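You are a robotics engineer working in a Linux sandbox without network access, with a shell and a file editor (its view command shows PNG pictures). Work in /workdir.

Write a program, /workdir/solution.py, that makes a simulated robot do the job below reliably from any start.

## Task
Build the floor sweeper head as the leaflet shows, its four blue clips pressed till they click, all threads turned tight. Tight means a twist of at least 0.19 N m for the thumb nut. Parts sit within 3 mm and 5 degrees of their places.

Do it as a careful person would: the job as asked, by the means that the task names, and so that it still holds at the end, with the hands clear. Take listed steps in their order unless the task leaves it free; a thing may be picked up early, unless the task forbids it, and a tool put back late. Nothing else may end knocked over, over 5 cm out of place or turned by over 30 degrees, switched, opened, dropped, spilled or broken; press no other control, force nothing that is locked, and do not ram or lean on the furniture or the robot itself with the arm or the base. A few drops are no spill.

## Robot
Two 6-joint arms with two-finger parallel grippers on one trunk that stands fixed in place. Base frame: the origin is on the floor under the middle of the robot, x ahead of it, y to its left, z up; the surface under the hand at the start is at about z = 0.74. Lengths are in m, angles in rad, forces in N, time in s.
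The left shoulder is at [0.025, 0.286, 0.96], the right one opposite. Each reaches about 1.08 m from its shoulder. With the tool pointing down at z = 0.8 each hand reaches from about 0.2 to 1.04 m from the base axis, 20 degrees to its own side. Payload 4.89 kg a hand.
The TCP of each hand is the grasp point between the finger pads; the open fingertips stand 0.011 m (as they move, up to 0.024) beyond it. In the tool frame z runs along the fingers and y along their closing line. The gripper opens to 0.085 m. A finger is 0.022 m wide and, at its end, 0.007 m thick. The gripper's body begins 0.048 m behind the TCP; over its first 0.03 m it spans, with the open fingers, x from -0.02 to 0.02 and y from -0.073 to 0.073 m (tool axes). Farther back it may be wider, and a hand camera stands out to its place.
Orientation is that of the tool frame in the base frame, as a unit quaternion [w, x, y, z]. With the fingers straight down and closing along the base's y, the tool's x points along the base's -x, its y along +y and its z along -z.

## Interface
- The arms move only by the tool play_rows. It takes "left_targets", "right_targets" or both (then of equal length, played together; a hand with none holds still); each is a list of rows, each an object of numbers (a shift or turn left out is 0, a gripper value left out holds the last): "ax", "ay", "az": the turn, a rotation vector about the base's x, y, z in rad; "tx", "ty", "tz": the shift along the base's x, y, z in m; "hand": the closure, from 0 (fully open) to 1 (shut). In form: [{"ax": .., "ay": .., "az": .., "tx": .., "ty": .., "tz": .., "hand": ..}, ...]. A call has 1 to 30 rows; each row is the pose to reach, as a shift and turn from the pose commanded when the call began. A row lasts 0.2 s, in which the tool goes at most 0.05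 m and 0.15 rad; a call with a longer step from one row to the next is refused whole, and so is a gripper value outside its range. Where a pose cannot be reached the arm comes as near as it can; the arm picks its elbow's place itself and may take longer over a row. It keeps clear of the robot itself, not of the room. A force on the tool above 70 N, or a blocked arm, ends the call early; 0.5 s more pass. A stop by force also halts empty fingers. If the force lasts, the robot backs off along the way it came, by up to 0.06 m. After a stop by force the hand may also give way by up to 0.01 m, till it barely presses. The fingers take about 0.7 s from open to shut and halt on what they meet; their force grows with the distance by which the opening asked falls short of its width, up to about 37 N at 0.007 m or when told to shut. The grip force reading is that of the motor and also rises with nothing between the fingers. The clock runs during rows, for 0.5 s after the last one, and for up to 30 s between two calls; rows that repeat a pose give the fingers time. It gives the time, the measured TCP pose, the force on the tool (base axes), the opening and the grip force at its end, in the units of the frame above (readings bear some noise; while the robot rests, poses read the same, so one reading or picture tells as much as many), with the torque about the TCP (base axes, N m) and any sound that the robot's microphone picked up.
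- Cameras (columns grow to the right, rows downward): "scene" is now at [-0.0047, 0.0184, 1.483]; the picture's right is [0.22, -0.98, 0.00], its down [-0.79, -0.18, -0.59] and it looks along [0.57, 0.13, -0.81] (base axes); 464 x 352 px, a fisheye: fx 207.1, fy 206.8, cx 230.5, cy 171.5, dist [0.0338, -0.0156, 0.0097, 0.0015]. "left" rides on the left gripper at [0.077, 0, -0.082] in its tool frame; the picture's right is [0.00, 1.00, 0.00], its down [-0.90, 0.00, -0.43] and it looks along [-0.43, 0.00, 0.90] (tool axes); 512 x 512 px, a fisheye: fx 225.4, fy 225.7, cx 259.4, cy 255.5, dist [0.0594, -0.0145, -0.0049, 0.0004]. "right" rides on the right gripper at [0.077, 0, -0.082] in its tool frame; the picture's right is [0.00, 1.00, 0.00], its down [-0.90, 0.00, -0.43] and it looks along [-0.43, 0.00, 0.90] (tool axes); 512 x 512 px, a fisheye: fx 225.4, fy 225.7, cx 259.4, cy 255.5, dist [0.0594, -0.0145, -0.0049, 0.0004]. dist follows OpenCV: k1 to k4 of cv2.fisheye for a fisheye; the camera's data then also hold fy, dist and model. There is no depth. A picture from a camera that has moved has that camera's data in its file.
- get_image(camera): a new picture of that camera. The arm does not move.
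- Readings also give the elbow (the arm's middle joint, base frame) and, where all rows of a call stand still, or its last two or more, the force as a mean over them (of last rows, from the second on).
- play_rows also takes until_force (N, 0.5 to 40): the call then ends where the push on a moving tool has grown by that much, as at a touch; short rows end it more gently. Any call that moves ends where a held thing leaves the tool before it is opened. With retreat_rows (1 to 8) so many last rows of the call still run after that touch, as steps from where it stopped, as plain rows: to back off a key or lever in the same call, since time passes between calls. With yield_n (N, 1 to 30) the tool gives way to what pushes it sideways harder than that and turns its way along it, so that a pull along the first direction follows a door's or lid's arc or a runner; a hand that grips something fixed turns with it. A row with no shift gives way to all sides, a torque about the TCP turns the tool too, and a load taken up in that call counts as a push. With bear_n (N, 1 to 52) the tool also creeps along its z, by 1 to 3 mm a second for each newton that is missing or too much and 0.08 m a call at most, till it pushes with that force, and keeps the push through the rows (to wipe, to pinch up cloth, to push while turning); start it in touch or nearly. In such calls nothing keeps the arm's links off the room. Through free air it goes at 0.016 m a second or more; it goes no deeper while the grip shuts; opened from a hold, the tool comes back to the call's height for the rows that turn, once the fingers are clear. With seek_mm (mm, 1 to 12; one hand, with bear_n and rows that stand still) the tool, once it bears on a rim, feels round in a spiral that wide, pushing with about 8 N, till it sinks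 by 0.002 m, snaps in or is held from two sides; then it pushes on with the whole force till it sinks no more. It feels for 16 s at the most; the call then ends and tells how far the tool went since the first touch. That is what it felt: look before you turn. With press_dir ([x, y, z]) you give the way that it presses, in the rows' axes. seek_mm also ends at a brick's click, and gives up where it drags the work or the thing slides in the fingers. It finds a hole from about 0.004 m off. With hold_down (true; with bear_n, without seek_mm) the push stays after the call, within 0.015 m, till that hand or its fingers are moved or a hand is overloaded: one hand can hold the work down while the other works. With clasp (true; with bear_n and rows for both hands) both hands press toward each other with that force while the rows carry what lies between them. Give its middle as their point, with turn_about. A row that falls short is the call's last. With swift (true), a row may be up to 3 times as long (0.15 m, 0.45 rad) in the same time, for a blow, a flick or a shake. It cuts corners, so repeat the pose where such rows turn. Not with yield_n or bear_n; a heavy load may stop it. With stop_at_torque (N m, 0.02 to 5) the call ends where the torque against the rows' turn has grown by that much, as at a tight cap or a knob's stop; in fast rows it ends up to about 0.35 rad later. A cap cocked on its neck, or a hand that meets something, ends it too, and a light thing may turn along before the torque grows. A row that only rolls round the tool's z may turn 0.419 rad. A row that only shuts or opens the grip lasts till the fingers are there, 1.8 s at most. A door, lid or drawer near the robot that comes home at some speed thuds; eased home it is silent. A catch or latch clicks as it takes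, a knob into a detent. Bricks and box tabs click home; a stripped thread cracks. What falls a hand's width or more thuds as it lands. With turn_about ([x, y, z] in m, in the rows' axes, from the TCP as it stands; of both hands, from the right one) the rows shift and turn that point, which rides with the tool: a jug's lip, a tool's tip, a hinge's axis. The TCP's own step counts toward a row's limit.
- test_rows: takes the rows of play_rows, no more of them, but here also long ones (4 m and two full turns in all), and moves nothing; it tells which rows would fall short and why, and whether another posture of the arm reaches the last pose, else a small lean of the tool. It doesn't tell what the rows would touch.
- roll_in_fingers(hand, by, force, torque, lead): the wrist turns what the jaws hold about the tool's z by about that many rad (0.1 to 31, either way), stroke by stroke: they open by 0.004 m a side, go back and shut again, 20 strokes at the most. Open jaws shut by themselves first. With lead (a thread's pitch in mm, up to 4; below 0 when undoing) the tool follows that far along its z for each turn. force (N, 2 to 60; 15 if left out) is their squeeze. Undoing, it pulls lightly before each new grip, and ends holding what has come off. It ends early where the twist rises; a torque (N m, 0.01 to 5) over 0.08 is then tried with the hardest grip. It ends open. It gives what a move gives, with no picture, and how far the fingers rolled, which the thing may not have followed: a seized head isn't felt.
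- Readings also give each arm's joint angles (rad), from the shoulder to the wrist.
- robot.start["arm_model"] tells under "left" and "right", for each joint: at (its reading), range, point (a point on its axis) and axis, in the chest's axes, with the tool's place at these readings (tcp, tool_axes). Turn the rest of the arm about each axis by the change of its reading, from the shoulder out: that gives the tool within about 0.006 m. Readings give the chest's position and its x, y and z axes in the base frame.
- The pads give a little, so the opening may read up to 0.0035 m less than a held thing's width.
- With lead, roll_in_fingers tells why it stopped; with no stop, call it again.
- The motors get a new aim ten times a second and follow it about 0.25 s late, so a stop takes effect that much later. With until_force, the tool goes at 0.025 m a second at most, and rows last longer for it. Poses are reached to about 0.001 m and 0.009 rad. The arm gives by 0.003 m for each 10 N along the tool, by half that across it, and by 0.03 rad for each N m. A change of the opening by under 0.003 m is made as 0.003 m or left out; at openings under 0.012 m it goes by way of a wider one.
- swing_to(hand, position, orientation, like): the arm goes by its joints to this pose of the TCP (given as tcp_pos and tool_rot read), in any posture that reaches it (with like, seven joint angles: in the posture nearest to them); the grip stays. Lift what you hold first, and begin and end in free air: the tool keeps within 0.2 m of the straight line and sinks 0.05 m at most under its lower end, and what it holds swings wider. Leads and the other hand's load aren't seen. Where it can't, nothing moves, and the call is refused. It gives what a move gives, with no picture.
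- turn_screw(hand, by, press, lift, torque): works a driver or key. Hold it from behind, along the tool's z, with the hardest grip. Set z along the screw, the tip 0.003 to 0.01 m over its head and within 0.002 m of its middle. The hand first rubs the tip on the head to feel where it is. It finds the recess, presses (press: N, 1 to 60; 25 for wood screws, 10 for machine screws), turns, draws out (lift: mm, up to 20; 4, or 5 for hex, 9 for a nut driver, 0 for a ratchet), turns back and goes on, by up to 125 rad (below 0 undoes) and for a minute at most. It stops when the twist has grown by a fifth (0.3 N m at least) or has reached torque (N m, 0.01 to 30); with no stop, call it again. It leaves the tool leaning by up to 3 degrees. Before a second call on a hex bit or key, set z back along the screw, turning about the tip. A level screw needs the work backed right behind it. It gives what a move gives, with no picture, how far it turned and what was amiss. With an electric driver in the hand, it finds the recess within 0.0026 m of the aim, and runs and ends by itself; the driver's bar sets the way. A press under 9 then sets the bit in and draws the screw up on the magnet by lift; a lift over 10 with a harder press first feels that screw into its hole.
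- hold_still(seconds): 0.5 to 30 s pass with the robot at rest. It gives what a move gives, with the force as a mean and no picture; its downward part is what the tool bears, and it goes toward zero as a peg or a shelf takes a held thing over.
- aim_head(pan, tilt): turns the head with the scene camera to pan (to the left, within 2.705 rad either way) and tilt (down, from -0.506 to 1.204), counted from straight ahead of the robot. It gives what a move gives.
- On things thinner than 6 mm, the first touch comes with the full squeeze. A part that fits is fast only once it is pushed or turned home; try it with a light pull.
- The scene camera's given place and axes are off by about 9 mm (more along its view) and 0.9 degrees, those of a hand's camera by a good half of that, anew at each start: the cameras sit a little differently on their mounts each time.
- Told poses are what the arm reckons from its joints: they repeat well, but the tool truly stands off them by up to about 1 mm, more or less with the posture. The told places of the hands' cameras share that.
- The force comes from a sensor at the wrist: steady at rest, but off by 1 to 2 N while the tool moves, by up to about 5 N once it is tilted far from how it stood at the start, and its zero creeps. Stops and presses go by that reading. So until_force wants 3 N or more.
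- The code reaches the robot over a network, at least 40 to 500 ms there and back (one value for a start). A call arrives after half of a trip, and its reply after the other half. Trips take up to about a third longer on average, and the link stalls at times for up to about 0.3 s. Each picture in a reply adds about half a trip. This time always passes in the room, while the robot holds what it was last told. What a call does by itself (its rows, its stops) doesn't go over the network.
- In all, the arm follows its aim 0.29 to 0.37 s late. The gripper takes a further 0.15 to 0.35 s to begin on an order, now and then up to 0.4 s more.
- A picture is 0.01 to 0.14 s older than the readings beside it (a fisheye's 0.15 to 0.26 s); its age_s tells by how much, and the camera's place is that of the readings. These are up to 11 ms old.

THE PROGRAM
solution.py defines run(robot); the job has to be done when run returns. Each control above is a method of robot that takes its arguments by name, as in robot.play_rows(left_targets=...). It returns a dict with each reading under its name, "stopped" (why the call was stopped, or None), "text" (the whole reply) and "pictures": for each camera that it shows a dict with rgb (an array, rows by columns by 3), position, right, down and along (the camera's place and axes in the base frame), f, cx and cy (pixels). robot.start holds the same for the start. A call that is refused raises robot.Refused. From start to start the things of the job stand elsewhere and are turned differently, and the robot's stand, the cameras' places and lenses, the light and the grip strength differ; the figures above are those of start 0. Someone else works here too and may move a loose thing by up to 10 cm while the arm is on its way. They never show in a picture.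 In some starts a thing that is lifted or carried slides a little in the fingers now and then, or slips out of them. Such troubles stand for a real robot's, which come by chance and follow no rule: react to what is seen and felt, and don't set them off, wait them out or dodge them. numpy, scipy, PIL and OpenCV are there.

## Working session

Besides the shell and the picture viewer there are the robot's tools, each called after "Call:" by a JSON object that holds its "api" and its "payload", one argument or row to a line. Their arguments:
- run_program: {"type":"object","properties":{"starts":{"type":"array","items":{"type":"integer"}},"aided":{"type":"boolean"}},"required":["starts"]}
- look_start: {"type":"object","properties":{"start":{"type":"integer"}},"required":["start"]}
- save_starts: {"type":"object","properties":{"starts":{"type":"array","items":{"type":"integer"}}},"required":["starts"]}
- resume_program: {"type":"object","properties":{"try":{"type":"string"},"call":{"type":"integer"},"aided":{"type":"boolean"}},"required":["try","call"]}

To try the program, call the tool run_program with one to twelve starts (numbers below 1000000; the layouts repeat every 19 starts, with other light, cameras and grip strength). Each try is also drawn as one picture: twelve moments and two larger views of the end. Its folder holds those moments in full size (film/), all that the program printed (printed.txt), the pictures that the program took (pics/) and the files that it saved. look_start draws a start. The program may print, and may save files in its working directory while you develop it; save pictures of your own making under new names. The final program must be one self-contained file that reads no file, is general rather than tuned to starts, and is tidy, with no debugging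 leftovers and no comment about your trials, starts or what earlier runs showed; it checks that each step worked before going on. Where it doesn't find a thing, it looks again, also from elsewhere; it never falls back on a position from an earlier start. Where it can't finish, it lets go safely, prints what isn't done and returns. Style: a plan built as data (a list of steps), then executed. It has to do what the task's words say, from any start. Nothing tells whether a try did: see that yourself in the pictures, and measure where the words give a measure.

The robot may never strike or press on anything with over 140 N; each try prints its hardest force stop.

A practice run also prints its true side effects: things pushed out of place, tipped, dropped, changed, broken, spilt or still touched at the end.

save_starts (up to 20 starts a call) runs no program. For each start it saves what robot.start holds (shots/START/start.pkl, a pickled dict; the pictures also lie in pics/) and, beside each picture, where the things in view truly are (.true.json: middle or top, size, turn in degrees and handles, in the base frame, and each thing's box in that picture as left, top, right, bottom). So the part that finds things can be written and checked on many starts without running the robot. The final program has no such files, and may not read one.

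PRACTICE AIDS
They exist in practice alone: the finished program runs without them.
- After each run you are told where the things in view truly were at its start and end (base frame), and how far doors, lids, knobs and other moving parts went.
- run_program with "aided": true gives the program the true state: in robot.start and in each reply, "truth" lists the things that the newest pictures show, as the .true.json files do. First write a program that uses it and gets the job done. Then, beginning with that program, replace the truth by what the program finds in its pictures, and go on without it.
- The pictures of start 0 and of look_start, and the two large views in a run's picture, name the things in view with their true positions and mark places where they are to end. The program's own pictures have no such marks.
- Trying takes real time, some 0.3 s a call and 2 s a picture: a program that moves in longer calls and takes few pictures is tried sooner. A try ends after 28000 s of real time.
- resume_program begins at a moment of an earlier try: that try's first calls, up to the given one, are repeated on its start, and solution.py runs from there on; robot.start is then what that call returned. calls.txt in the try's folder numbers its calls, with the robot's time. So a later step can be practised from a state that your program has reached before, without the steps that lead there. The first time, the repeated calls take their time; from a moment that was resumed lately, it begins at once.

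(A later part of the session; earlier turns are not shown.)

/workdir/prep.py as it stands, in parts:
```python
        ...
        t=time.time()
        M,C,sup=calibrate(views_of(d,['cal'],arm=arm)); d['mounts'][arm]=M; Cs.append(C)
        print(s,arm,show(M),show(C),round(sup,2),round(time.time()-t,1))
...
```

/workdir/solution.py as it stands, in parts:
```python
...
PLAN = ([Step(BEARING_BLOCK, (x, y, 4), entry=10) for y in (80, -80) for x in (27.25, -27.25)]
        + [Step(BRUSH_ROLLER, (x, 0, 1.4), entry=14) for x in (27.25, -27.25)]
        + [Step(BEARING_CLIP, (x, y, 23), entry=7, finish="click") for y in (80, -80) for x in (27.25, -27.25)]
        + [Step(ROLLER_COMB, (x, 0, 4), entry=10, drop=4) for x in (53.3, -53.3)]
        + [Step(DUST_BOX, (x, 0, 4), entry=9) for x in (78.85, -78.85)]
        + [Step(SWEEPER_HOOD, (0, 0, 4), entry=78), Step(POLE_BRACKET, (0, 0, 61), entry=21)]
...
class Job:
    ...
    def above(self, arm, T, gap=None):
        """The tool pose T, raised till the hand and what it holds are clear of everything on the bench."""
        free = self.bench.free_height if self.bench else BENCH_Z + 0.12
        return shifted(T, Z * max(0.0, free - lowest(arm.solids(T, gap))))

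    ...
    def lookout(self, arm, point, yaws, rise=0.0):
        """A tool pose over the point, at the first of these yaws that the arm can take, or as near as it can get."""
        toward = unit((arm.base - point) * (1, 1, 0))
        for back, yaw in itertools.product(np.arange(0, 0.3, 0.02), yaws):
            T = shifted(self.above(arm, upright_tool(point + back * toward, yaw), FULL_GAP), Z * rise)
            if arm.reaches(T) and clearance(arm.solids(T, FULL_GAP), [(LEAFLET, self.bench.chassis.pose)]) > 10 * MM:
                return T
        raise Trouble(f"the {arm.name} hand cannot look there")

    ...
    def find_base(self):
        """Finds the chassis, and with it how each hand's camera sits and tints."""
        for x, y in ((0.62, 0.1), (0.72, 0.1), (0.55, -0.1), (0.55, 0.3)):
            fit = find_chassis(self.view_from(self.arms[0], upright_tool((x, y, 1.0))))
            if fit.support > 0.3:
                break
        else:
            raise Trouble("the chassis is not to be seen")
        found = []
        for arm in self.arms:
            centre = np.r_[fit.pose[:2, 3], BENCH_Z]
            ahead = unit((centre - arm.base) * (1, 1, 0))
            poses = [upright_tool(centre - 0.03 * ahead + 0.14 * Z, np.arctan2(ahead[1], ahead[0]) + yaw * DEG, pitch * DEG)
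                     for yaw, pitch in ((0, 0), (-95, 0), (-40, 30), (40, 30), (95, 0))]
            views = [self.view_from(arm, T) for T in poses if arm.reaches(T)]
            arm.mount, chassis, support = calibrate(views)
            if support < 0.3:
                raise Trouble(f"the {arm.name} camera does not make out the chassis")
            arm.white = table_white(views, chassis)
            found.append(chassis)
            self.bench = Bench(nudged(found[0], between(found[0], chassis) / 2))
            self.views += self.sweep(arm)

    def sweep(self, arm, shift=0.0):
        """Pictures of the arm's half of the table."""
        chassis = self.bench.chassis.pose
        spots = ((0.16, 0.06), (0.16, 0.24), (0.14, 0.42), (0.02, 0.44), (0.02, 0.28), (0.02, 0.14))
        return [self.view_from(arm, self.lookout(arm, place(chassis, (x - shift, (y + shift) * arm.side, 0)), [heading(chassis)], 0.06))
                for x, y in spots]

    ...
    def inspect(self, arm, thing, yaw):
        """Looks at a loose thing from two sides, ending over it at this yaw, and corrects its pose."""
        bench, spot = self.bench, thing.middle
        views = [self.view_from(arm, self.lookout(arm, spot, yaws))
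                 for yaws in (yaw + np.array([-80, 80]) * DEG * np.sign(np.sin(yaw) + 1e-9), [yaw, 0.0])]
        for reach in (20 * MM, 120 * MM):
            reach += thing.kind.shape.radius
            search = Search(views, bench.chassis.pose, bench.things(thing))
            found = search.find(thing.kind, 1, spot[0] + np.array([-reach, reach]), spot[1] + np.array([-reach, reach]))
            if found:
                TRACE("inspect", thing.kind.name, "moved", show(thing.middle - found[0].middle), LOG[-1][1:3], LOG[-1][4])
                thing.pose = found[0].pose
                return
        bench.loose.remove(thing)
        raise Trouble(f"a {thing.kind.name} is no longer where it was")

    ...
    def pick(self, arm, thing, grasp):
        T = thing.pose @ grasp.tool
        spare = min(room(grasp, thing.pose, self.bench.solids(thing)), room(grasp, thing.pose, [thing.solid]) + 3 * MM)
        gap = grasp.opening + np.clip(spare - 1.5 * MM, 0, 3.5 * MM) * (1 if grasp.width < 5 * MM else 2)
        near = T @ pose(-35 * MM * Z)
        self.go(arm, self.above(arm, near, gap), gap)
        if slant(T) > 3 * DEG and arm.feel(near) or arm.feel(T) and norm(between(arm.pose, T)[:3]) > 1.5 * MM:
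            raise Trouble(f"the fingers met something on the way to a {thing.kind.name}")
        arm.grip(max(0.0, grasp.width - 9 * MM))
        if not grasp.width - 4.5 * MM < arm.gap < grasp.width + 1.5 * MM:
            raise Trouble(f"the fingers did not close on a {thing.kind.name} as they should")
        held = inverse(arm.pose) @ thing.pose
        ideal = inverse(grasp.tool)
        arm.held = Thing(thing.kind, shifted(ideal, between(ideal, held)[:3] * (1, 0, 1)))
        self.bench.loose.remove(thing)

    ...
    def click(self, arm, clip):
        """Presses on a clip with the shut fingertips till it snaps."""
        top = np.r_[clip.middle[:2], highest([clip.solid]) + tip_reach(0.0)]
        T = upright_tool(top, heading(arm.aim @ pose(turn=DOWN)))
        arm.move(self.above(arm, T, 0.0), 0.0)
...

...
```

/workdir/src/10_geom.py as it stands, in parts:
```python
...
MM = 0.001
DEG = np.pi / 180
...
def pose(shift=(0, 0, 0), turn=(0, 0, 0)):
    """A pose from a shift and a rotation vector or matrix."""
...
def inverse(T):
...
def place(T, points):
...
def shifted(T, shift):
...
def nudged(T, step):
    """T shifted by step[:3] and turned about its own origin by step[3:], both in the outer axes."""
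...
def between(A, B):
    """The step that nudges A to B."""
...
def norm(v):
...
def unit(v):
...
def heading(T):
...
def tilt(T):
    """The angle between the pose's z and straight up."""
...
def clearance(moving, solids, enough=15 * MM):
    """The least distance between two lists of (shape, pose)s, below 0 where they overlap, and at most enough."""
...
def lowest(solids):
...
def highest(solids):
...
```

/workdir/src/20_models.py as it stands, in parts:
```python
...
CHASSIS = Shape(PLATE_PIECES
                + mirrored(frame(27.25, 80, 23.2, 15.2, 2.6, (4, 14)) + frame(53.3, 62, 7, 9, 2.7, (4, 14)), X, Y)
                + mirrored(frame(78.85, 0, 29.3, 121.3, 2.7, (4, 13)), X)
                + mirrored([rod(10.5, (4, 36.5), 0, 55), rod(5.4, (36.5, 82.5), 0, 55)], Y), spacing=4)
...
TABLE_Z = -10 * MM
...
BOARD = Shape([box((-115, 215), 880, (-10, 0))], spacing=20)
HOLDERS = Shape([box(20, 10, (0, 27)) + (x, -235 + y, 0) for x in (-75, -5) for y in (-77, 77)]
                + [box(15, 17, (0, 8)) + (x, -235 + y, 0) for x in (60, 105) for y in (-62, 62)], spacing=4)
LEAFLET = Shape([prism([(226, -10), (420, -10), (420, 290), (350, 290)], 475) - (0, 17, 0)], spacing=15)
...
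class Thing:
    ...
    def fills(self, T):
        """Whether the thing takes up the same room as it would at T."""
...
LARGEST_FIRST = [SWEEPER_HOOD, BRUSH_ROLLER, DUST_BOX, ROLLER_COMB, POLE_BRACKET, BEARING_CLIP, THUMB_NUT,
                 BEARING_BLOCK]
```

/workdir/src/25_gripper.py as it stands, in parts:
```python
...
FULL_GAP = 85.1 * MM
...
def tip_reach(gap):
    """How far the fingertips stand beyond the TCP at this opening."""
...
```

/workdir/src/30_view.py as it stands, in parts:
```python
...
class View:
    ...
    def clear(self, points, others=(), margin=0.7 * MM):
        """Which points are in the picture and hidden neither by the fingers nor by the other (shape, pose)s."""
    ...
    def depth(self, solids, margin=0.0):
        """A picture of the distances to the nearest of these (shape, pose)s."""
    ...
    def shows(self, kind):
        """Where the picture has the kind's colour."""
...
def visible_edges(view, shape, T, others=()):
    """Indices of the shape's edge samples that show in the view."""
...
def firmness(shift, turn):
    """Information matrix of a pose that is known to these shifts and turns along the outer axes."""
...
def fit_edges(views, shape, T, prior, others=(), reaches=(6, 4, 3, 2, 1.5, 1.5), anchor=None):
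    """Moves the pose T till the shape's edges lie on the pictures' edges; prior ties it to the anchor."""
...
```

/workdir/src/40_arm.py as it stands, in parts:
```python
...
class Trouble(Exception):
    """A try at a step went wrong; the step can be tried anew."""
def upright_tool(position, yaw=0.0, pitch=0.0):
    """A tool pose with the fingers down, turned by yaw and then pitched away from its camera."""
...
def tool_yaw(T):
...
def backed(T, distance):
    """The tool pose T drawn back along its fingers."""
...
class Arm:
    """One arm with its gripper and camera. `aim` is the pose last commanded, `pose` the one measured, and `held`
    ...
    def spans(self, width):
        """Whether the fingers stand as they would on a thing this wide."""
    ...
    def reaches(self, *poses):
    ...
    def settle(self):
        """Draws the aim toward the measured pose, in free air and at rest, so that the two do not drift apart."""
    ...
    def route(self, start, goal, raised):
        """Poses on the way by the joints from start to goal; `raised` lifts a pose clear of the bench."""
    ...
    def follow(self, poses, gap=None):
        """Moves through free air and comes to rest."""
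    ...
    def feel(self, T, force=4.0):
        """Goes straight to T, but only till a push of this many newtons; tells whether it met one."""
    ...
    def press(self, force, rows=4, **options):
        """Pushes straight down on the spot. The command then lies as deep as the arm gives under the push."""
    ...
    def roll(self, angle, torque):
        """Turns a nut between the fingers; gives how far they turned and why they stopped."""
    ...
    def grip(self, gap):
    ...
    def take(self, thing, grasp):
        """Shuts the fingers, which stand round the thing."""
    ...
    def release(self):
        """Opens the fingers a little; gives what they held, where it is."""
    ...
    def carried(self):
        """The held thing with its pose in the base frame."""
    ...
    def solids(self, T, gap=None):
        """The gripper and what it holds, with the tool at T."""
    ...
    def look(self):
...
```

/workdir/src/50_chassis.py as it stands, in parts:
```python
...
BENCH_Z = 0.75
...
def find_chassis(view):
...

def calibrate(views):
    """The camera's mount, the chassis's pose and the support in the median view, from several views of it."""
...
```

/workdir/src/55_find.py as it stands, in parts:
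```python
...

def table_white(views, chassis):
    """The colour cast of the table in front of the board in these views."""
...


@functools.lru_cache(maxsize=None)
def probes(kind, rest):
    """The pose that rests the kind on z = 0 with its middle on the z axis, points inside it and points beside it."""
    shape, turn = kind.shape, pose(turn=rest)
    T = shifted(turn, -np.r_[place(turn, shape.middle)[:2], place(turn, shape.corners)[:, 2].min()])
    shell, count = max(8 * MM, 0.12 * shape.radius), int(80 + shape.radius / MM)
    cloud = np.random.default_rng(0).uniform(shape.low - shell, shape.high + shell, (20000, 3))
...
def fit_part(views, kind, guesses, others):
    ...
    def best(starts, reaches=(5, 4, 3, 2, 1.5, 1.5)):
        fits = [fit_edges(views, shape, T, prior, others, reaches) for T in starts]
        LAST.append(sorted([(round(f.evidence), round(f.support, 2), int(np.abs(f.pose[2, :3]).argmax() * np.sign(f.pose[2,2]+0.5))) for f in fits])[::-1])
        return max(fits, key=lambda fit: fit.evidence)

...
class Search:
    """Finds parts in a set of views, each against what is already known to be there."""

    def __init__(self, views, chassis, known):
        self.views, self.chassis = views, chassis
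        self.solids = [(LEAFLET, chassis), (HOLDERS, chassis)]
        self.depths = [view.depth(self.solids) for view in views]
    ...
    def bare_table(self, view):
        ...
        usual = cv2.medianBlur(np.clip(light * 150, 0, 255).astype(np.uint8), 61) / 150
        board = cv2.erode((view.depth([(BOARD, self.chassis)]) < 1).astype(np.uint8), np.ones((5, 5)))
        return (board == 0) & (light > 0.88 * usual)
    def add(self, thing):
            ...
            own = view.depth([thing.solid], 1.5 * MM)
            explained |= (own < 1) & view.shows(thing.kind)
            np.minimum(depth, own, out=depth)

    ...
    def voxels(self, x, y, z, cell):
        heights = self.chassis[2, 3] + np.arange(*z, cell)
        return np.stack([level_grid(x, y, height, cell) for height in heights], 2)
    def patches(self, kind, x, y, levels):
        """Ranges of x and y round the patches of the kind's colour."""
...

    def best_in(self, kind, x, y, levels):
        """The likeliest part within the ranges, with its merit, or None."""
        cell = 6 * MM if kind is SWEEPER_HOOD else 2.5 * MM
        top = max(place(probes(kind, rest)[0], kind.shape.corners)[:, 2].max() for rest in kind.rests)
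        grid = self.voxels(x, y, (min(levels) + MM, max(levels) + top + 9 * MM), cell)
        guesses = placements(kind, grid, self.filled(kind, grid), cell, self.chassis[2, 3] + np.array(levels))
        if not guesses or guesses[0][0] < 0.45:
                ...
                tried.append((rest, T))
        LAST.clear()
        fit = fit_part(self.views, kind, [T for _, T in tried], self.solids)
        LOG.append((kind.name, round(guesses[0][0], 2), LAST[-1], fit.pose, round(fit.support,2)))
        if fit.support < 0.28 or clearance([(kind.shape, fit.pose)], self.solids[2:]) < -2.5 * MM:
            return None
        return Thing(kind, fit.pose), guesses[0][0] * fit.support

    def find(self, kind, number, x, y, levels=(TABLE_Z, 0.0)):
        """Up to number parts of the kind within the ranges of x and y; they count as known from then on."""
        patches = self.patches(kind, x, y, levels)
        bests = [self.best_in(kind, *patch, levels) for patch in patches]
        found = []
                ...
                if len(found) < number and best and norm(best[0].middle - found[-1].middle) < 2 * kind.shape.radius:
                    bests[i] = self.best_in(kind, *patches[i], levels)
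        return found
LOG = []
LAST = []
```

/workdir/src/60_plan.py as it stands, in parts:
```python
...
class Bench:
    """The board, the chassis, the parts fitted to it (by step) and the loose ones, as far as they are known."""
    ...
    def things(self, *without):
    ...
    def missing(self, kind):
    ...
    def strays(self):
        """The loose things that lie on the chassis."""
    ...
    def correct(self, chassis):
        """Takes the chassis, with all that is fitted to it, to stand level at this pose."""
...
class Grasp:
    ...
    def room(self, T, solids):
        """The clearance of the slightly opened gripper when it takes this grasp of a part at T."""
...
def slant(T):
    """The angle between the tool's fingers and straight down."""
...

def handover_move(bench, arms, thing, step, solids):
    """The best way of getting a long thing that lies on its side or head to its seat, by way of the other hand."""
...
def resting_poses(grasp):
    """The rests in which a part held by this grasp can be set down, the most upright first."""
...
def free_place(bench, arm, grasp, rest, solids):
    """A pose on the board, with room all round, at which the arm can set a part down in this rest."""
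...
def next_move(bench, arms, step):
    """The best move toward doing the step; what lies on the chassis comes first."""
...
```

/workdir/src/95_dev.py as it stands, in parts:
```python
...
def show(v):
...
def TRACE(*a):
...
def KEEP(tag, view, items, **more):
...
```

```bash
cd /workdir && cat > sub.py <<'E'
def sub(p,*pairs):
    s=open(p).read()
    for a,b in pairs:
        assert s.count(a)==1,(p,a,s.count(a))
        s=s.replace(a,b)
    open(p,'w').write(s)
E
python - <<'E'
from sub import sub
sub('src/55_find.py',
('''def table_white(views, chassis):''','''FLAT_LEVELS, ALL_LEVELS = (TABLE_Z, 0.0), tuple(np.arange(-10, 70, 5) * MM)


def table_white(views, chassis):'''),
('''@functools.lru_cache(maxsize=None)
def probes(kind, rest):
    """The pose that rests the kind on z = 0 with its middle on the z axis, points inside it and points beside it."""
    shape, turn = kind.shape, pose(turn=rest)
    T = shifted(turn, -np.r_[place(turn, shape.middle)[:2], place(turn, shape.corners)[:, 2].min()])
''','''def resting(kind, rest):
    """The pose that rests the kind on z = 0 with its middle on the z axis."""
    turn = pose(turn=rest)
    return shifted(turn, -np.r_[place(turn, kind.shape.middle)[:2], lowest([(kind.shape, turn)])])


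def squared(shape, T):
    """The pose T with the shape lying flat on a face, if it all but does."""
    axis = np.abs(T[2, :3]).argmax()
    turn = np.cross(T[:3, axis] * np.sign(T[2, axis]), Z)
    middle = place(T, shape.middle)
    return pose(middle, turn) @ pose(-middle) @ T if norm(turn) * shape.radius < MM else T


@functools.lru_cache(maxsize=None)
def probes(kind, rest):
    """The kind's resting pose, points inside it and points beside it."""
    shape, T = kind.shape, resting(kind, rest)
'''),
('''    def __init__(self, views, chassis, known):
        self.views, self.chassis = views, chassis
        self.solids = [(LEAFLET, chassis), (HOLDERS, chassis)]''','''    def __init__(self, views, board, known):
        self.views, self.board = views, board
        self.solids = [(LEAFLET, board), (HOLDERS, board)]'''),
('view.depth([(BOARD, self.chassis)])','view.depth([(BOARD, self.board)])'),
('heights = self.chassis[2, 3]','heights = self.board[2, 3]'),
('cell, self.chassis[2, 3] + np.array(levels))','cell, self.board[2, 3] + np.array(levels))'),
('''            explained |= (own < 1) & view.shows(thing.kind)
''','''            explained[own < depth - 8 * MM] = False
            explained |= (own < np.minimum(1, depth + 8 * MM)) & view.shows(thing.kind)
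'''),
('place(probes(kind, rest)[0], kind.shape.corners)[:, 2].max() for rest','highest([(kind.shape, resting(kind, rest))]) for rest'),
('''        LAST.clear()
''','''        LAST.clear()  # DEV
'''),
('''f.pose[2,2]+0.5))) for f in fits])[::-1])''','''f.pose[2,2]+0.5))) for f in fits])[::-1])  # DEV'''),
('''        LOG.append((kind.name, round(guesses[0][0], 2), LAST[-1], fit.pose, round(fit.support,2)))
        if fit.support < 0.28 or clearance([(kind.shape, fit.pose)], self.solids[2:]) < -2.5 * MM:
            return None
        return Thing(kind, fit.pose), guesses[0][0] * fit.support
''','''        thing, merit = Thing(kind, squared(kind.shape, fit.pose)), guesses[0][0] * fit.support
        LOG.append((kind.name, round(guesses[0][0], 2), LAST[-1], thing.pose, round(fit.support,2)))  # DEV
        if fit.support < 0.28 or merit < least or clearance([thing.solid], self.solids[2:]) < -2.5 * MM:
            return None
        return thing, merit
'''),
('''def best_in(self, kind, x, y, levels):
        """The likeliest part within the ranges, with its merit, or None."""''','''def best_in(self, kind, x, y, levels, least):
        """The likeliest part within the ranges, with its merit, or None if that is less than least."""'''),
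('levels=(TABLE_Z, 0.0)):','levels=FLAT_LEVELS, least=0.3):'),
('self.best_in(kind, *patch, levels)','self.best_in(kind, *patch, levels, least)'),
('self.best_in(kind, *patches[i], levels)','self.best_in(kind, *patches[i], levels, least)'),
('LOG = []\nLAST = []','LOG = []  # DEV\nLAST = []  # DEV'))
E
cat > src/70_job.py <<'E'


# ---------------------------------------------------------------- getting about, and looking round

class Scout:
    """The two arms over the bench: how they travel and what they see there."""

    def __init__(self, robot):
        readings = dict(robot.start)
        self.arms = left, right = [Arm(robot, readings, name) for name in ("left", "right")]
        left.partner, right.partner = right, left
        self.bench = None
        self.shifts = itertools.cycle((0.04, -0.03, 0.0))

    def above(self, arm, T, gap=None):
        """The tool pose T, raised till the hand and what it holds are clear of everything on the bench."""
        free = self.bench.free_height if self.bench else BENCH_Z + 0.12
        return shifted(T, Z * max(0.0, free - lowest(arm.solids(T, gap))))

    def travel(self, arm, T, gap=None):
        """Takes the hand to T over everything on the bench, and round the leaflet and the other hand."""
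        obstacles = arm.partner.solids(arm.partner.pose) + ([(LEAFLET, self.bench.board)] if self.bench else [])
        least = 0.6 * min(clearance(arm.solids(P), obstacles) for P in (arm.aim, T)) - MM
        raised = functools.partial(self.above, arm)
        for pull in (0 * X, -0.08 * X, 0.12 * arm.side * Y, -0.16 * X):
            stops = [arm.aim] + [shifted(raised(P), pull) for P in (arm.aim, T) if pull.any()] + [T]
            legs = [arm.route(A, B, raised) for A, B in itertools.pairwise(stops)]
            if all(legs) and all(clearance(arm.solids(P), obstacles) >= least for leg in legs for P in leg):
                return arm.follow(sum(legs, []), gap)
        raise Trouble(f"there is no free way for the {arm.name} hand")

    def park(self, arm):
        spot = upright_tool((0.42, 0.5 * arm.side, 1.0))
        if norm(arm.aim[:3, 3] - spot[:3, 3]) > 0.02:
            self.travel(arm, spot)

    def go(self, arm, T, gap=None):
        self.park(arm.partner)
        self.travel(arm, T, gap)

    def lookout(self, arm, point, yaws, rise=0.0):
        """A tool pose over the point, at the first of these yaws that the arm can take, or as near as it can get."""
        toward = unit((arm.base - point) * (1, 1, 0))
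        for back, yaw in itertools.product(np.arange(0, 0.4, 0.02), yaws):
            T = shifted(self.above(arm, upright_tool(point + back * toward, yaw), FULL_GAP), Z * rise)
            if arm.reaches(T) and clearance(arm.solids(T, FULL_GAP), [(LEAFLET, self.bench.board)]) > 10 * MM:
                return T
        raise Trouble(f"the {arm.name} hand cannot look there")

    def view_from(self, arm, T):
        self.go(arm, T, FULL_GAP)
        return arm.look()

    def views_of(self, arm, point, yaw):
        """Pictures of a place from two sides, the last with the tool over it at this yaw."""
        aside = np.copysign(80 * DEG, -np.sin(yaw))
        return [self.view_from(arm, self.lookout(arm, point, yaws)) for yaws in ((yaw + aside, yaw - aside), (yaw, 0.0))]

    def sweep(self, arm, shift=0.0):
        """Pictures of the arm's half of the table."""
        board = self.bench.board
        spots = ((0.16, 0.06), (0.16, 0.24), (0.14, 0.42), (0.02, 0.44), (0.02, 0.28), (0.02, 0.14))
        points = [place(board, (x - 2 * max(shift, 0), (y + shift) * arm.side, 0)) for x, y in spots]
        return [self.view_from(arm, self.lookout(arm, point, [heading(board)], 0.06)) for point in points]

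    def spot_chassis(self):
        """Roughly where the chassis is."""
        for arm, x, y in zip(itertools.cycle(self.arms), (0.62, 0.66, 0.72, 0.52, 0.6), (0.1, -0.05, 0.2, -0.2, 0.35)):
            fit = find_chassis(self.view_from(arm, upright_tool((x, y, 1.0))))
            if fit.support > 0.3:
                return np.r_[fit.pose[:2, 3], BENCH_Z]
        raise Trouble("the chassis is not to be seen")

    def calibrate(self, arm, centre):
        """Learns from the chassis how the hand's camera sits and tints; gives the chassis's pose."""
        ahead = unit((centre - arm.base) * (1, 1, 0))
        for height in (0.14, 0.17, 0.2):
            spot, bearing = centre - 0.03 * ahead + height * Z, np.arctan2(ahead[1], ahead[0])
            poses = [upright_tool(spot, bearing + yaw * DEG, pitch * DEG)
                     for yaw, pitch in ((0, 0), (-95, 0), (-40, 30), (40, 30), (95, 0))]
            views = [self.view_from(arm, T) for T in poses if arm.reaches(T)]
            mount, chassis, support = calibration(views) if len(views) > 2 else (None, None, 0.0)
            if support > 0.3:
                arm.mount, arm.white = mount, table_white(views, chassis)
                return chassis
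        raise Trouble(f"the {arm.name} camera does not make out the chassis")

    def get_bearings(self):
        """Finds the chassis, calibrates the cameras on it, and finds the loose parts."""
        centre, views = self.spot_chassis(), []
        for arm in self.arms:
            chassis = self.calibrate(arm, centre)
            self.bench = Bench(nudged(chassis, between(chassis, self.bench.board) / 2) if self.bench else chassis)
            views += self.sweep(arm)
        self.survey(views)

    def survey(self, views):
        """Finds all loose parts anew: first those that lie flat, then any that lie on something."""
        bench = self.bench
        bench.loose, bench.inspected = [], None
        search = Search(views, bench.board, bench.things())
        x, y, _ = bench.board[:3, 3]
        for (levels, least), kind in itertools.product(((FLAT_LEVELS, 0.3), (ALL_LEVELS, 0.15)), LARGEST_FIRST):
            if bench.missing(kind):
                bench.loose += search.find(kind, bench.missing(kind), (x - 0.3, x + 0.33), (y - 0.62, y + 0.62), levels, least)
        TRACE("found", [(t.kind.name.split()[-1], show(t.middle), round(tilt(t.pose) / DEG)) for t in bench.loose])

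    def measure(self, views, thing, shift=(1.5 * MM, 1.5 * MM, MM)):
        """Fits a thing that should be where it is thought to be; tells also how much of it is in sight."""
        shape, others = thing.kind.shape, self.bench.solids(thing)[3:]
        fit = fit_edges(views, shape, thing.pose, firmness(shift, 3 * DEG), others, (4, 3, 2, 1.5, 1.5))
        TRACE("measure", thing.kind.name, show(between(thing.pose, fit.pose)), round(fit.support, 2), fit.count)
        KEEP("measure", views[-1], [(thing.kind, fit.pose)])
        return fit, fit.count / (1 + sum(len(visible_edges(view, shape, thing.pose)) for view in views))

    def review(self, views):
        """Strikes off the fitted parts that have left their seats."""
        for step, thing in list(self.bench.fitted.items()):
            fit, share = self.measure(views, thing)
            moved = fit.support < 0.2 or fit.support > 0.35 and not Thing(thing.kind, fit.pose).fills(thing.pose)
            if moved and share > 0.6 and not step.finish:
                print(f"The {step} has left its seat.")
                del self.bench.fitted[step]

    def look_again(self):
        """Takes stock of the whole bench, from other places than the last time."""
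        views, shift = [], next(self.shifts)
        for arm in self.arms:
            near = self.views_of(arm, self.bench.chassis.middle, -arm.side * 80 * DEG)
            views += near + self.sweep(arm, shift)
        self.review(near)
        self.survey(views)

    def inspect(self, arm, thing, yaw=0.0):
        """Looks at a loose thing closely and corrects its pose; it may have been moved, or be gone."""
        bench, spot = self.bench, thing.middle
        views = self.views_of(arm, spot, yaw)
        search = Search(views, bench.board, bench.things(thing))
        level = lowest([thing.solid]) - bench.board[2, 3]
        levels = FLAT_LEVELS + (level,) * bool(level > 2.5 * MM)
        bench.inspected = arm, thing
        for reach, levels, least in ((0.02, levels, 0.25), (0.12, FLAT_LEVELS, 0.3), (0.12, ALL_LEVELS, 0.2)):
            span = np.array([-1, 1]) * (reach + thing.kind.shape.radius)
            for found in search.find(thing.kind, 1, spot[0] + span, spot[1] + span, levels, least):
                TRACE("inspect", thing.kind.name, reach, len(levels), "moved", show(found.middle - spot), "tilt", round(tilt(found.pose) / DEG), LOG[-1][1:3], LOG[-1][4])
                thing.pose = found.pose
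                if norm(found.middle - spot) > 25 * MM:
                    bench.inspected = None
                return
            fit = thing in bench.strays() and self.measure(views, thing, 3 * MM)[0]
            if fit and fit.support > 0.35:
                thing.pose = fit.pose
                return
        KEEP("gone", views[0], [(thing.kind, thing.pose)]); KEEP("gone2", views[1], [(thing.kind, thing.pose)])
        bench.loose.remove(thing)
        raise Trouble(f"a {thing.kind.name} is no longer where it was")

    def sight_chassis(self, view, others=()):
        """Corrects the pose of the chassis, which has some play in its stops, if enough of it shows."""
        bench = self.bench
        others = bench.solids(bench.chassis)[4:] + list(others)
        prior = firmness((1.5 * MM, 1.5 * MM, 0.4 * MM), (0.1 * DEG, 0.1 * DEG, 0.3 * DEG))
        fit = fit_edges([view], CHASSIS, bench.chassis.pose, prior, others, (3, 2, 1.5, 1.5), bench.board)
        TRACE("   chassis", show(between(bench.board, fit.pose)), round(fit.support, 2), fit.count)
        if fit.support > 0.3 and fit.count > 150:
            bench.correct(fit.pose)

    def sight(self, arm, slide):
        """Corrects the pose of the held part, which may have slid so far, and the chassis's; tells whether it could."""
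        view, tool, shape = arm.look(), arm.pose, arm.held.kind.shape
        pads, start = place(tool, 20 * MM * Z), arm.carried.pose
        sure = np.array([(shape.radius / 0.05) ** 2, 0.3, 0.3]) * MM
        down = np.abs(tool[2, :3]) * (1, 0, 1)

        def fit_from(T, reaches):
            axes, lever = tool[:3, :3], T[:3, 3] - pads
            spread = np.block([[axes, np.cross(axes.T, lever).T], [np.zeros((3, 3)), axes]])
            play = np.linalg.inv(firmness(sure + slide * down, (0.3 * DEG, slide / (50 * MM), 0.3 * DEG)))
            return fit_edges([view], shape, T, np.linalg.inv(spread @ play @ spread.T), (), reaches)

        fit = fit_from(start, (8, 5, 3, 2, 1.5, 1.5))
        if fit.support < 0.33:
            starts = [pose(pads - sink * MM * Z, tool[:3, 1] * angle * DEG) @ pose(-pads) @ start
                      for sink in (0, 4, 8, 12) for angle in range(-30, 31, 6)]
            rough = max((fit_from(T, (4, 2)) for T in starts), key=lambda fit: fit.evidence)
            fit = max(fit, fit_from(rough.pose, (3, 2, 1.5, 1.5)), key=lambda fit: fit.evidence)
        TRACE("sight", show(between(arm.held.pose, inverse(tool) @ fit.pose)), round(fit.support, 2), fit.count)
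        KEEP("sight", view, [(arm.held.kind, fit.pose)], tool=tool, gap=arm.gap)
        if fit.support > 0.2:
            arm.held.pose = inverse(tool) @ fit.pose
            if norm(tool[:3, 3] - self.bench.chassis.middle) < 0.17:
                self.sight_chassis(view, [(shape, fit.pose)])
        return fit.support > 0.2


# ---------------------------------------------------------------- doing the job

class Job(Scout):
    """Carries out a plan, step by step."""

    def pick(self, arm, thing, grasp):
        bench, T = self.bench, thing.pose @ grasp.tool
        spare = min(grasp.room(thing.pose, bench.solids(thing)[2:]), grasp.own_room + 3 * MM)
        gap = grasp.opening + np.clip(spare - 1.5 * MM, 0, 3.5 * MM) * (1 if grasp.width < 5 * MM else 2)
        up = unit(Z - T[2, 1] * T[:3, 1])
        near = shifted(T, 35 * MM * up)
        bench.doubts.append(T)
        bench.inspected = None
        self.go(arm, self.above(arm, near, gap), gap)
        if up[2] < 0.999 and arm.feel(near) or arm.feel(T) and norm(between(arm.pose, T)[:3]) > 1.5 * MM:
            raise Trouble(f"the fingers met something on the way to a {thing.kind.name}")
        arm.take(thing, grasp)
        stray = thing in bench.strays()
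        bench.loose.remove(thing)
        if stray and arm.feel(near, 6.0):
            bench.loose.append(arm.release())
            raise Trouble(f"the {thing.kind.name} does not come loose")
        bench.doubts.pop()

    def let_go(self, arm):
        """Leaves the held part where it is and rises; gives the part."""
        thing = arm.release()
        self.bench.loose.append(thing)
        arm.move(self.above(arm, arm.aim))
        return thing

    def set_down(self, arm, spot):
        self.go(arm, self.above(arm, spot @ inverse(arm.held.pose)))
        self.sight(arm, 4 * MM)
        arm.feel(shifted(spot, -6 * MM * Z) @ inverse(arm.held.pose))
        self.let_go(arm)

    def hand_over(self, giver, meeting, grasp):
        taker = giver.partner
        self.go(giver, meeting @ inverse(giver.held.pose))
        if not self.sight(giver, 4 * MM):
            raise Trouble(f"the {giver.held.kind.name} is not in the fingers as it was")
        thing = giver.carried
        self.travel(taker, backed(thing.pose @ grasp.tool, 0.1), grasp.opening + 8 * MM)
        taker.move(backed(thing.pose @ grasp.tool, 0.035))
        view = taker.look()
        fit = fit_edges([view], thing.kind.shape, thing.pose, firmness(1.5 * MM, DEG), giver.solids(giver.pose)[:1])
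        TRACE("handover", show(between(thing.pose, fit.pose)), round(fit.support, 2), fit.count)
        KEEP("handover", view, [(thing.kind, fit.pose)])
        if fit.support > 0.3:
            thing.pose = fit.pose
        taker.move(backed(thing.pose @ grasp.tool, 0.025))
        if taker.feel(thing.pose @ grasp.tool):
            raise Trouble(f"the {taker.name} hand met something on the way to the {thing.kind.name}")
        taker.take(thing, grasp)
        giver.release()
        giver.move(backed(giver.aim, 0.1))

    def seat(self, arm, step, yaw):
        """Brings the held part down on its seat."""
        name, goal = step.kind.name, (step.drop + step.proud) * MM
        hover, enough = (step.entry + 4) * MM, goal + min(2.5 * MM, (step.entry * MM - goal) / 2)

        def tool_at(height):
            return self.bench.seat(step, yaw, height) @ inverse(arm.held.pose)

        def too_high():
            TRACE("   height", show(between(self.bench.seat(step, yaw), arm.carried.pose)), arm.readings[arm.name + "_force"])
            return arm.carried.pose[2, 3] > self.bench.seat(step, yaw, enough)[2, 3]

        self.go(arm, self.above(arm, tool_at(hover)))
        if not self.sight(arm, 4 * MM):
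            raise Trouble(f"the {name} is not in the fingers as it was")
        for _ in range(2):
            if arm.feel(tool_at(hover)):
                raise Trouble(f"the {name} met something above its seat")
            arm.settle()
            self.sight(arm, 1.5 * MM)
            arm.play([tool_at(hover - MM)])
            if not arm.feel(tool_at(goal if step.drop else goal - 3 * MM), 5.0) or not too_high():
                return
            arm.press(9, rows=2, seek_mm=3)
            if not too_high():
                return
        raise Trouble(f"the {name} does not go into its seat")

    def confirm(self, arm, thing, seat):
        """Makes sure that the part that has just been let go is where it should be."""
        thing.pose = seat
        arm.grip(FULL_GAP)
        view = arm.look()
        fit, _ = self.measure([view], thing)
        if fit.support < 0.35 or not Thing(thing.kind, fit.pose).fills(seat):
            self.inspect(arm, thing, tool_yaw(arm.aim))
            if not thing.fills(seat):
                raise Trouble(f"the {thing.kind.name} does not sit in its place")

    def click(self, arm, step, clip, _):
        """Presses on a clip with the shut fingertips till it snaps."""
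        T = upright_tool(np.r_[clip.middle[:2], highest([clip.solid]) + tip_reach(0.0)], tool_yaw(arm.aim))
        arm.move(self.above(arm, T, 0.0), 0.0)
        arm.move(shifted(T, 8 * MM * Z))
        arm.feel(shifted(T, -4 * MM * Z))
        for force in CLICK_FORCES:
            if "snap" not in arm.sounds:
                arm.press(force)
                TRACE("pressed", force, show(between(T, arm.pose)), arm.sounds)
        arm.move(self.above(arm, arm.aim))
        if "snap" not in arm.sounds:
            raise Trouble("the clip did not click")

    def screw(self, arm, step, nut, axis):
        """Runs a nut down its stud till it is tight; one that binds on the way is taken off again."""
        bench, width, yaw, turned = self.bench, 25.6 * MM, tool_yaw(arm.aim), 0.0

        def reach_for(base):
            T = upright_tool((*axis[:2], base + 3 * MM + tip_reach(width)), yaw)
            self.go(arm, self.above(arm, T), width + 10 * MM)
            if arm.feel(T):
                raise Trouble("the fingers met something on the way to the nut")

        for _ in range(3):
            reach_for(nut.pose[2, 3])
            stopped, limit = "", turned + 2 * np.pi * (nut.pose[2, 3] - bench.seat(step)[2, 3] + 2 * MM) / MM
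            while not stopped and turned < limit:
                more, stopped = arm.roll(min(25.0, limit - turned + 0.2), TIGHT)
                turned += more
                TRACE("rolled", round(turned, 1), stopped, show(arm.pose))
            arm.move(self.above(arm, arm.aim), FULL_GAP)
            nut.pose = shifted(nut.pose, Z * max(-turned / (2 * np.pi) * MM, bench.seat(step)[2, 3] - nut.pose[2, 3]))
            nut.pose = self.measure([arm.look()], nut, (0.2 * MM, 0.2 * MM, 4 * MM))[0].pose
            if "torque asked for" in stopped:
                if nut.fills(bench.seat(step)):
                    return
                break
        reach_for(nut.pose[2, 3])
        arm.roll(-min(31.0, turned + 3), 2 * TIGHT)
        raise Trouble("the nut did not run down tight")

    def advance(self, step):
        """Makes the next move toward the step: a close look, the moving of a part, or the fitting itself."""
        bench = self.bench
        move = next_move(bench, self.arms, step)
        if move is None:
            raise Trouble(f"no {step.kind.name} is to be had")
        arm, thing = move.arm, move.thing
        if bench.inspected != (arm, thing):
            return self.inspect(arm, thing, tool_yaw(thing.pose @ move.grasp.tool))
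        TRACE("move", arm.name, thing.kind.name, "cost", round(move.cost, 1), "grasp", move.grasp.width, move.grasp.cost, round(slant(thing.pose @ move.grasp.tool) / DEG), "at", show(thing.pose), "aside" * (move.place is not None), "handover" * bool(move.second))
        if step.covers and move.place is None and not self.reviewed:
            self.reviewed, bench.inspected = True, None
            return self.review(self.views_of(arm, bench.chassis.middle, -arm.side * 80 * DEG))
        self.pick(arm, thing, move.grasp)
        if move.place is not None:
            return self.set_down(arm, move.place)
        if move.second:
            self.hand_over(arm, move.meeting, move.second)
            arm = arm.partner
        arm.sounds = ""
        self.seat(arm, step, move.yaw)
        thing = self.let_go(arm)
        axis = thing.middle
        self.confirm(arm, thing, bench.seat(step, move.yaw, step.proud * MM))
        if step.finish:
            getattr(self, step.finish)(arm, step, thing, axis)
        bench.loose.remove(thing)
        bench.fitted[step] = Thing(step.kind, bench.seat(step, move.yaw))
        bench.doubts.clear()
        self.reviewed = False

    def free_hands(self):
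        """Gets both hands empty and clear of the bench; gives the parts that slipped out, where they may lie."""
        lost = []
        for arm in sorted(self.arms, key=lambda arm: bool(arm.held)):
            if arm.held and not arm.spans(arm.grasp.width):
                thing = arm.release()
                thing.pose = pose((*thing.middle[:2], self.bench.board[2, 3]), heading(thing.pose) * Z)
                lost.append((arm, thing))
                self.bench.loose.append(thing)
            elif not arm.held and arm.gap < FULL_GAP - 5 * MM:
                arm.release()
            if clearance(arm.solids(arm.pose), arm.partner.solids(arm.partner.pose), 0.05) < 0.05 and not arm.held:
                arm.feel(backed(arm.aim, 0.1), 10.0)
            raised = self.above(arm, shifted(arm.aim, 5 * MM * Z))
            if arm.feel(raised, 10.0) and arm.held:
                self.let_go(arm)
            arm.settle()
        for arm in self.arms:
            if arm.held:
                rests = resting_poses(arm.grasp)
                spots = (free_place(self.bench, arm, arm.grasp, rest, self.bench.solids()) for rest in rests)
                self.set_down(arm, next((spot for spot in spots if spot is not None), self.origin))
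        return lost

    def recover(self, step, thorough):
        for arm, thing in self.free_hands():
            self.inspect(arm, thing)
        if thorough or self.bench.missing(step.kind):
            self.look_again()

    def carry_out(self, plan):
        """Works at the first step of the plan that is not done, till all are."""
        moves, troubles, shaken = collections.Counter(), collections.Counter(), False
        while step := next((step for step in plan if step not in self.bench.fitted), None):
            if moves[step] == MOST_MOVES or troubles[step] == MOST_TROUBLES:
                raise Trouble(f"the {step} could not be fitted")
            moves[step] += 1
            try:
                if shaken:
                    self.recover(step, troubles[step] % 2 == 0)
                else:
                    CHECKPOINT(self, plan.index(step), moves[step])
                    self.advance(step)
                shaken = False
            except Trouble as trouble:
                print(f"{step}: {trouble}.")
                troubles[step] += 1
                shaken = True
E
cat > src/90_run.py <<'E'


def run(robot):
    job = Job(robot)
    try:
        job.get_bearings()
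        job.carry_out(PLAN)
    except Trouble as trouble:
        print(f"Giving up: {trouble}.")
    finally:
        job.withdraw()
    undone = [step for step in PLAN if not job.bench or step not in job.bench.fitted]
    for step in undone:
        print(f"Not done: {step}.")
    if not undone:
        print("The sweeper head is built.")
E
sed -i 's/^def calibrate(views)/def calibration(views)/' src/50_chassis.py; sed -i 's/=calibrate(/=calibration(/' prep.py
```

```text
(no output)
```

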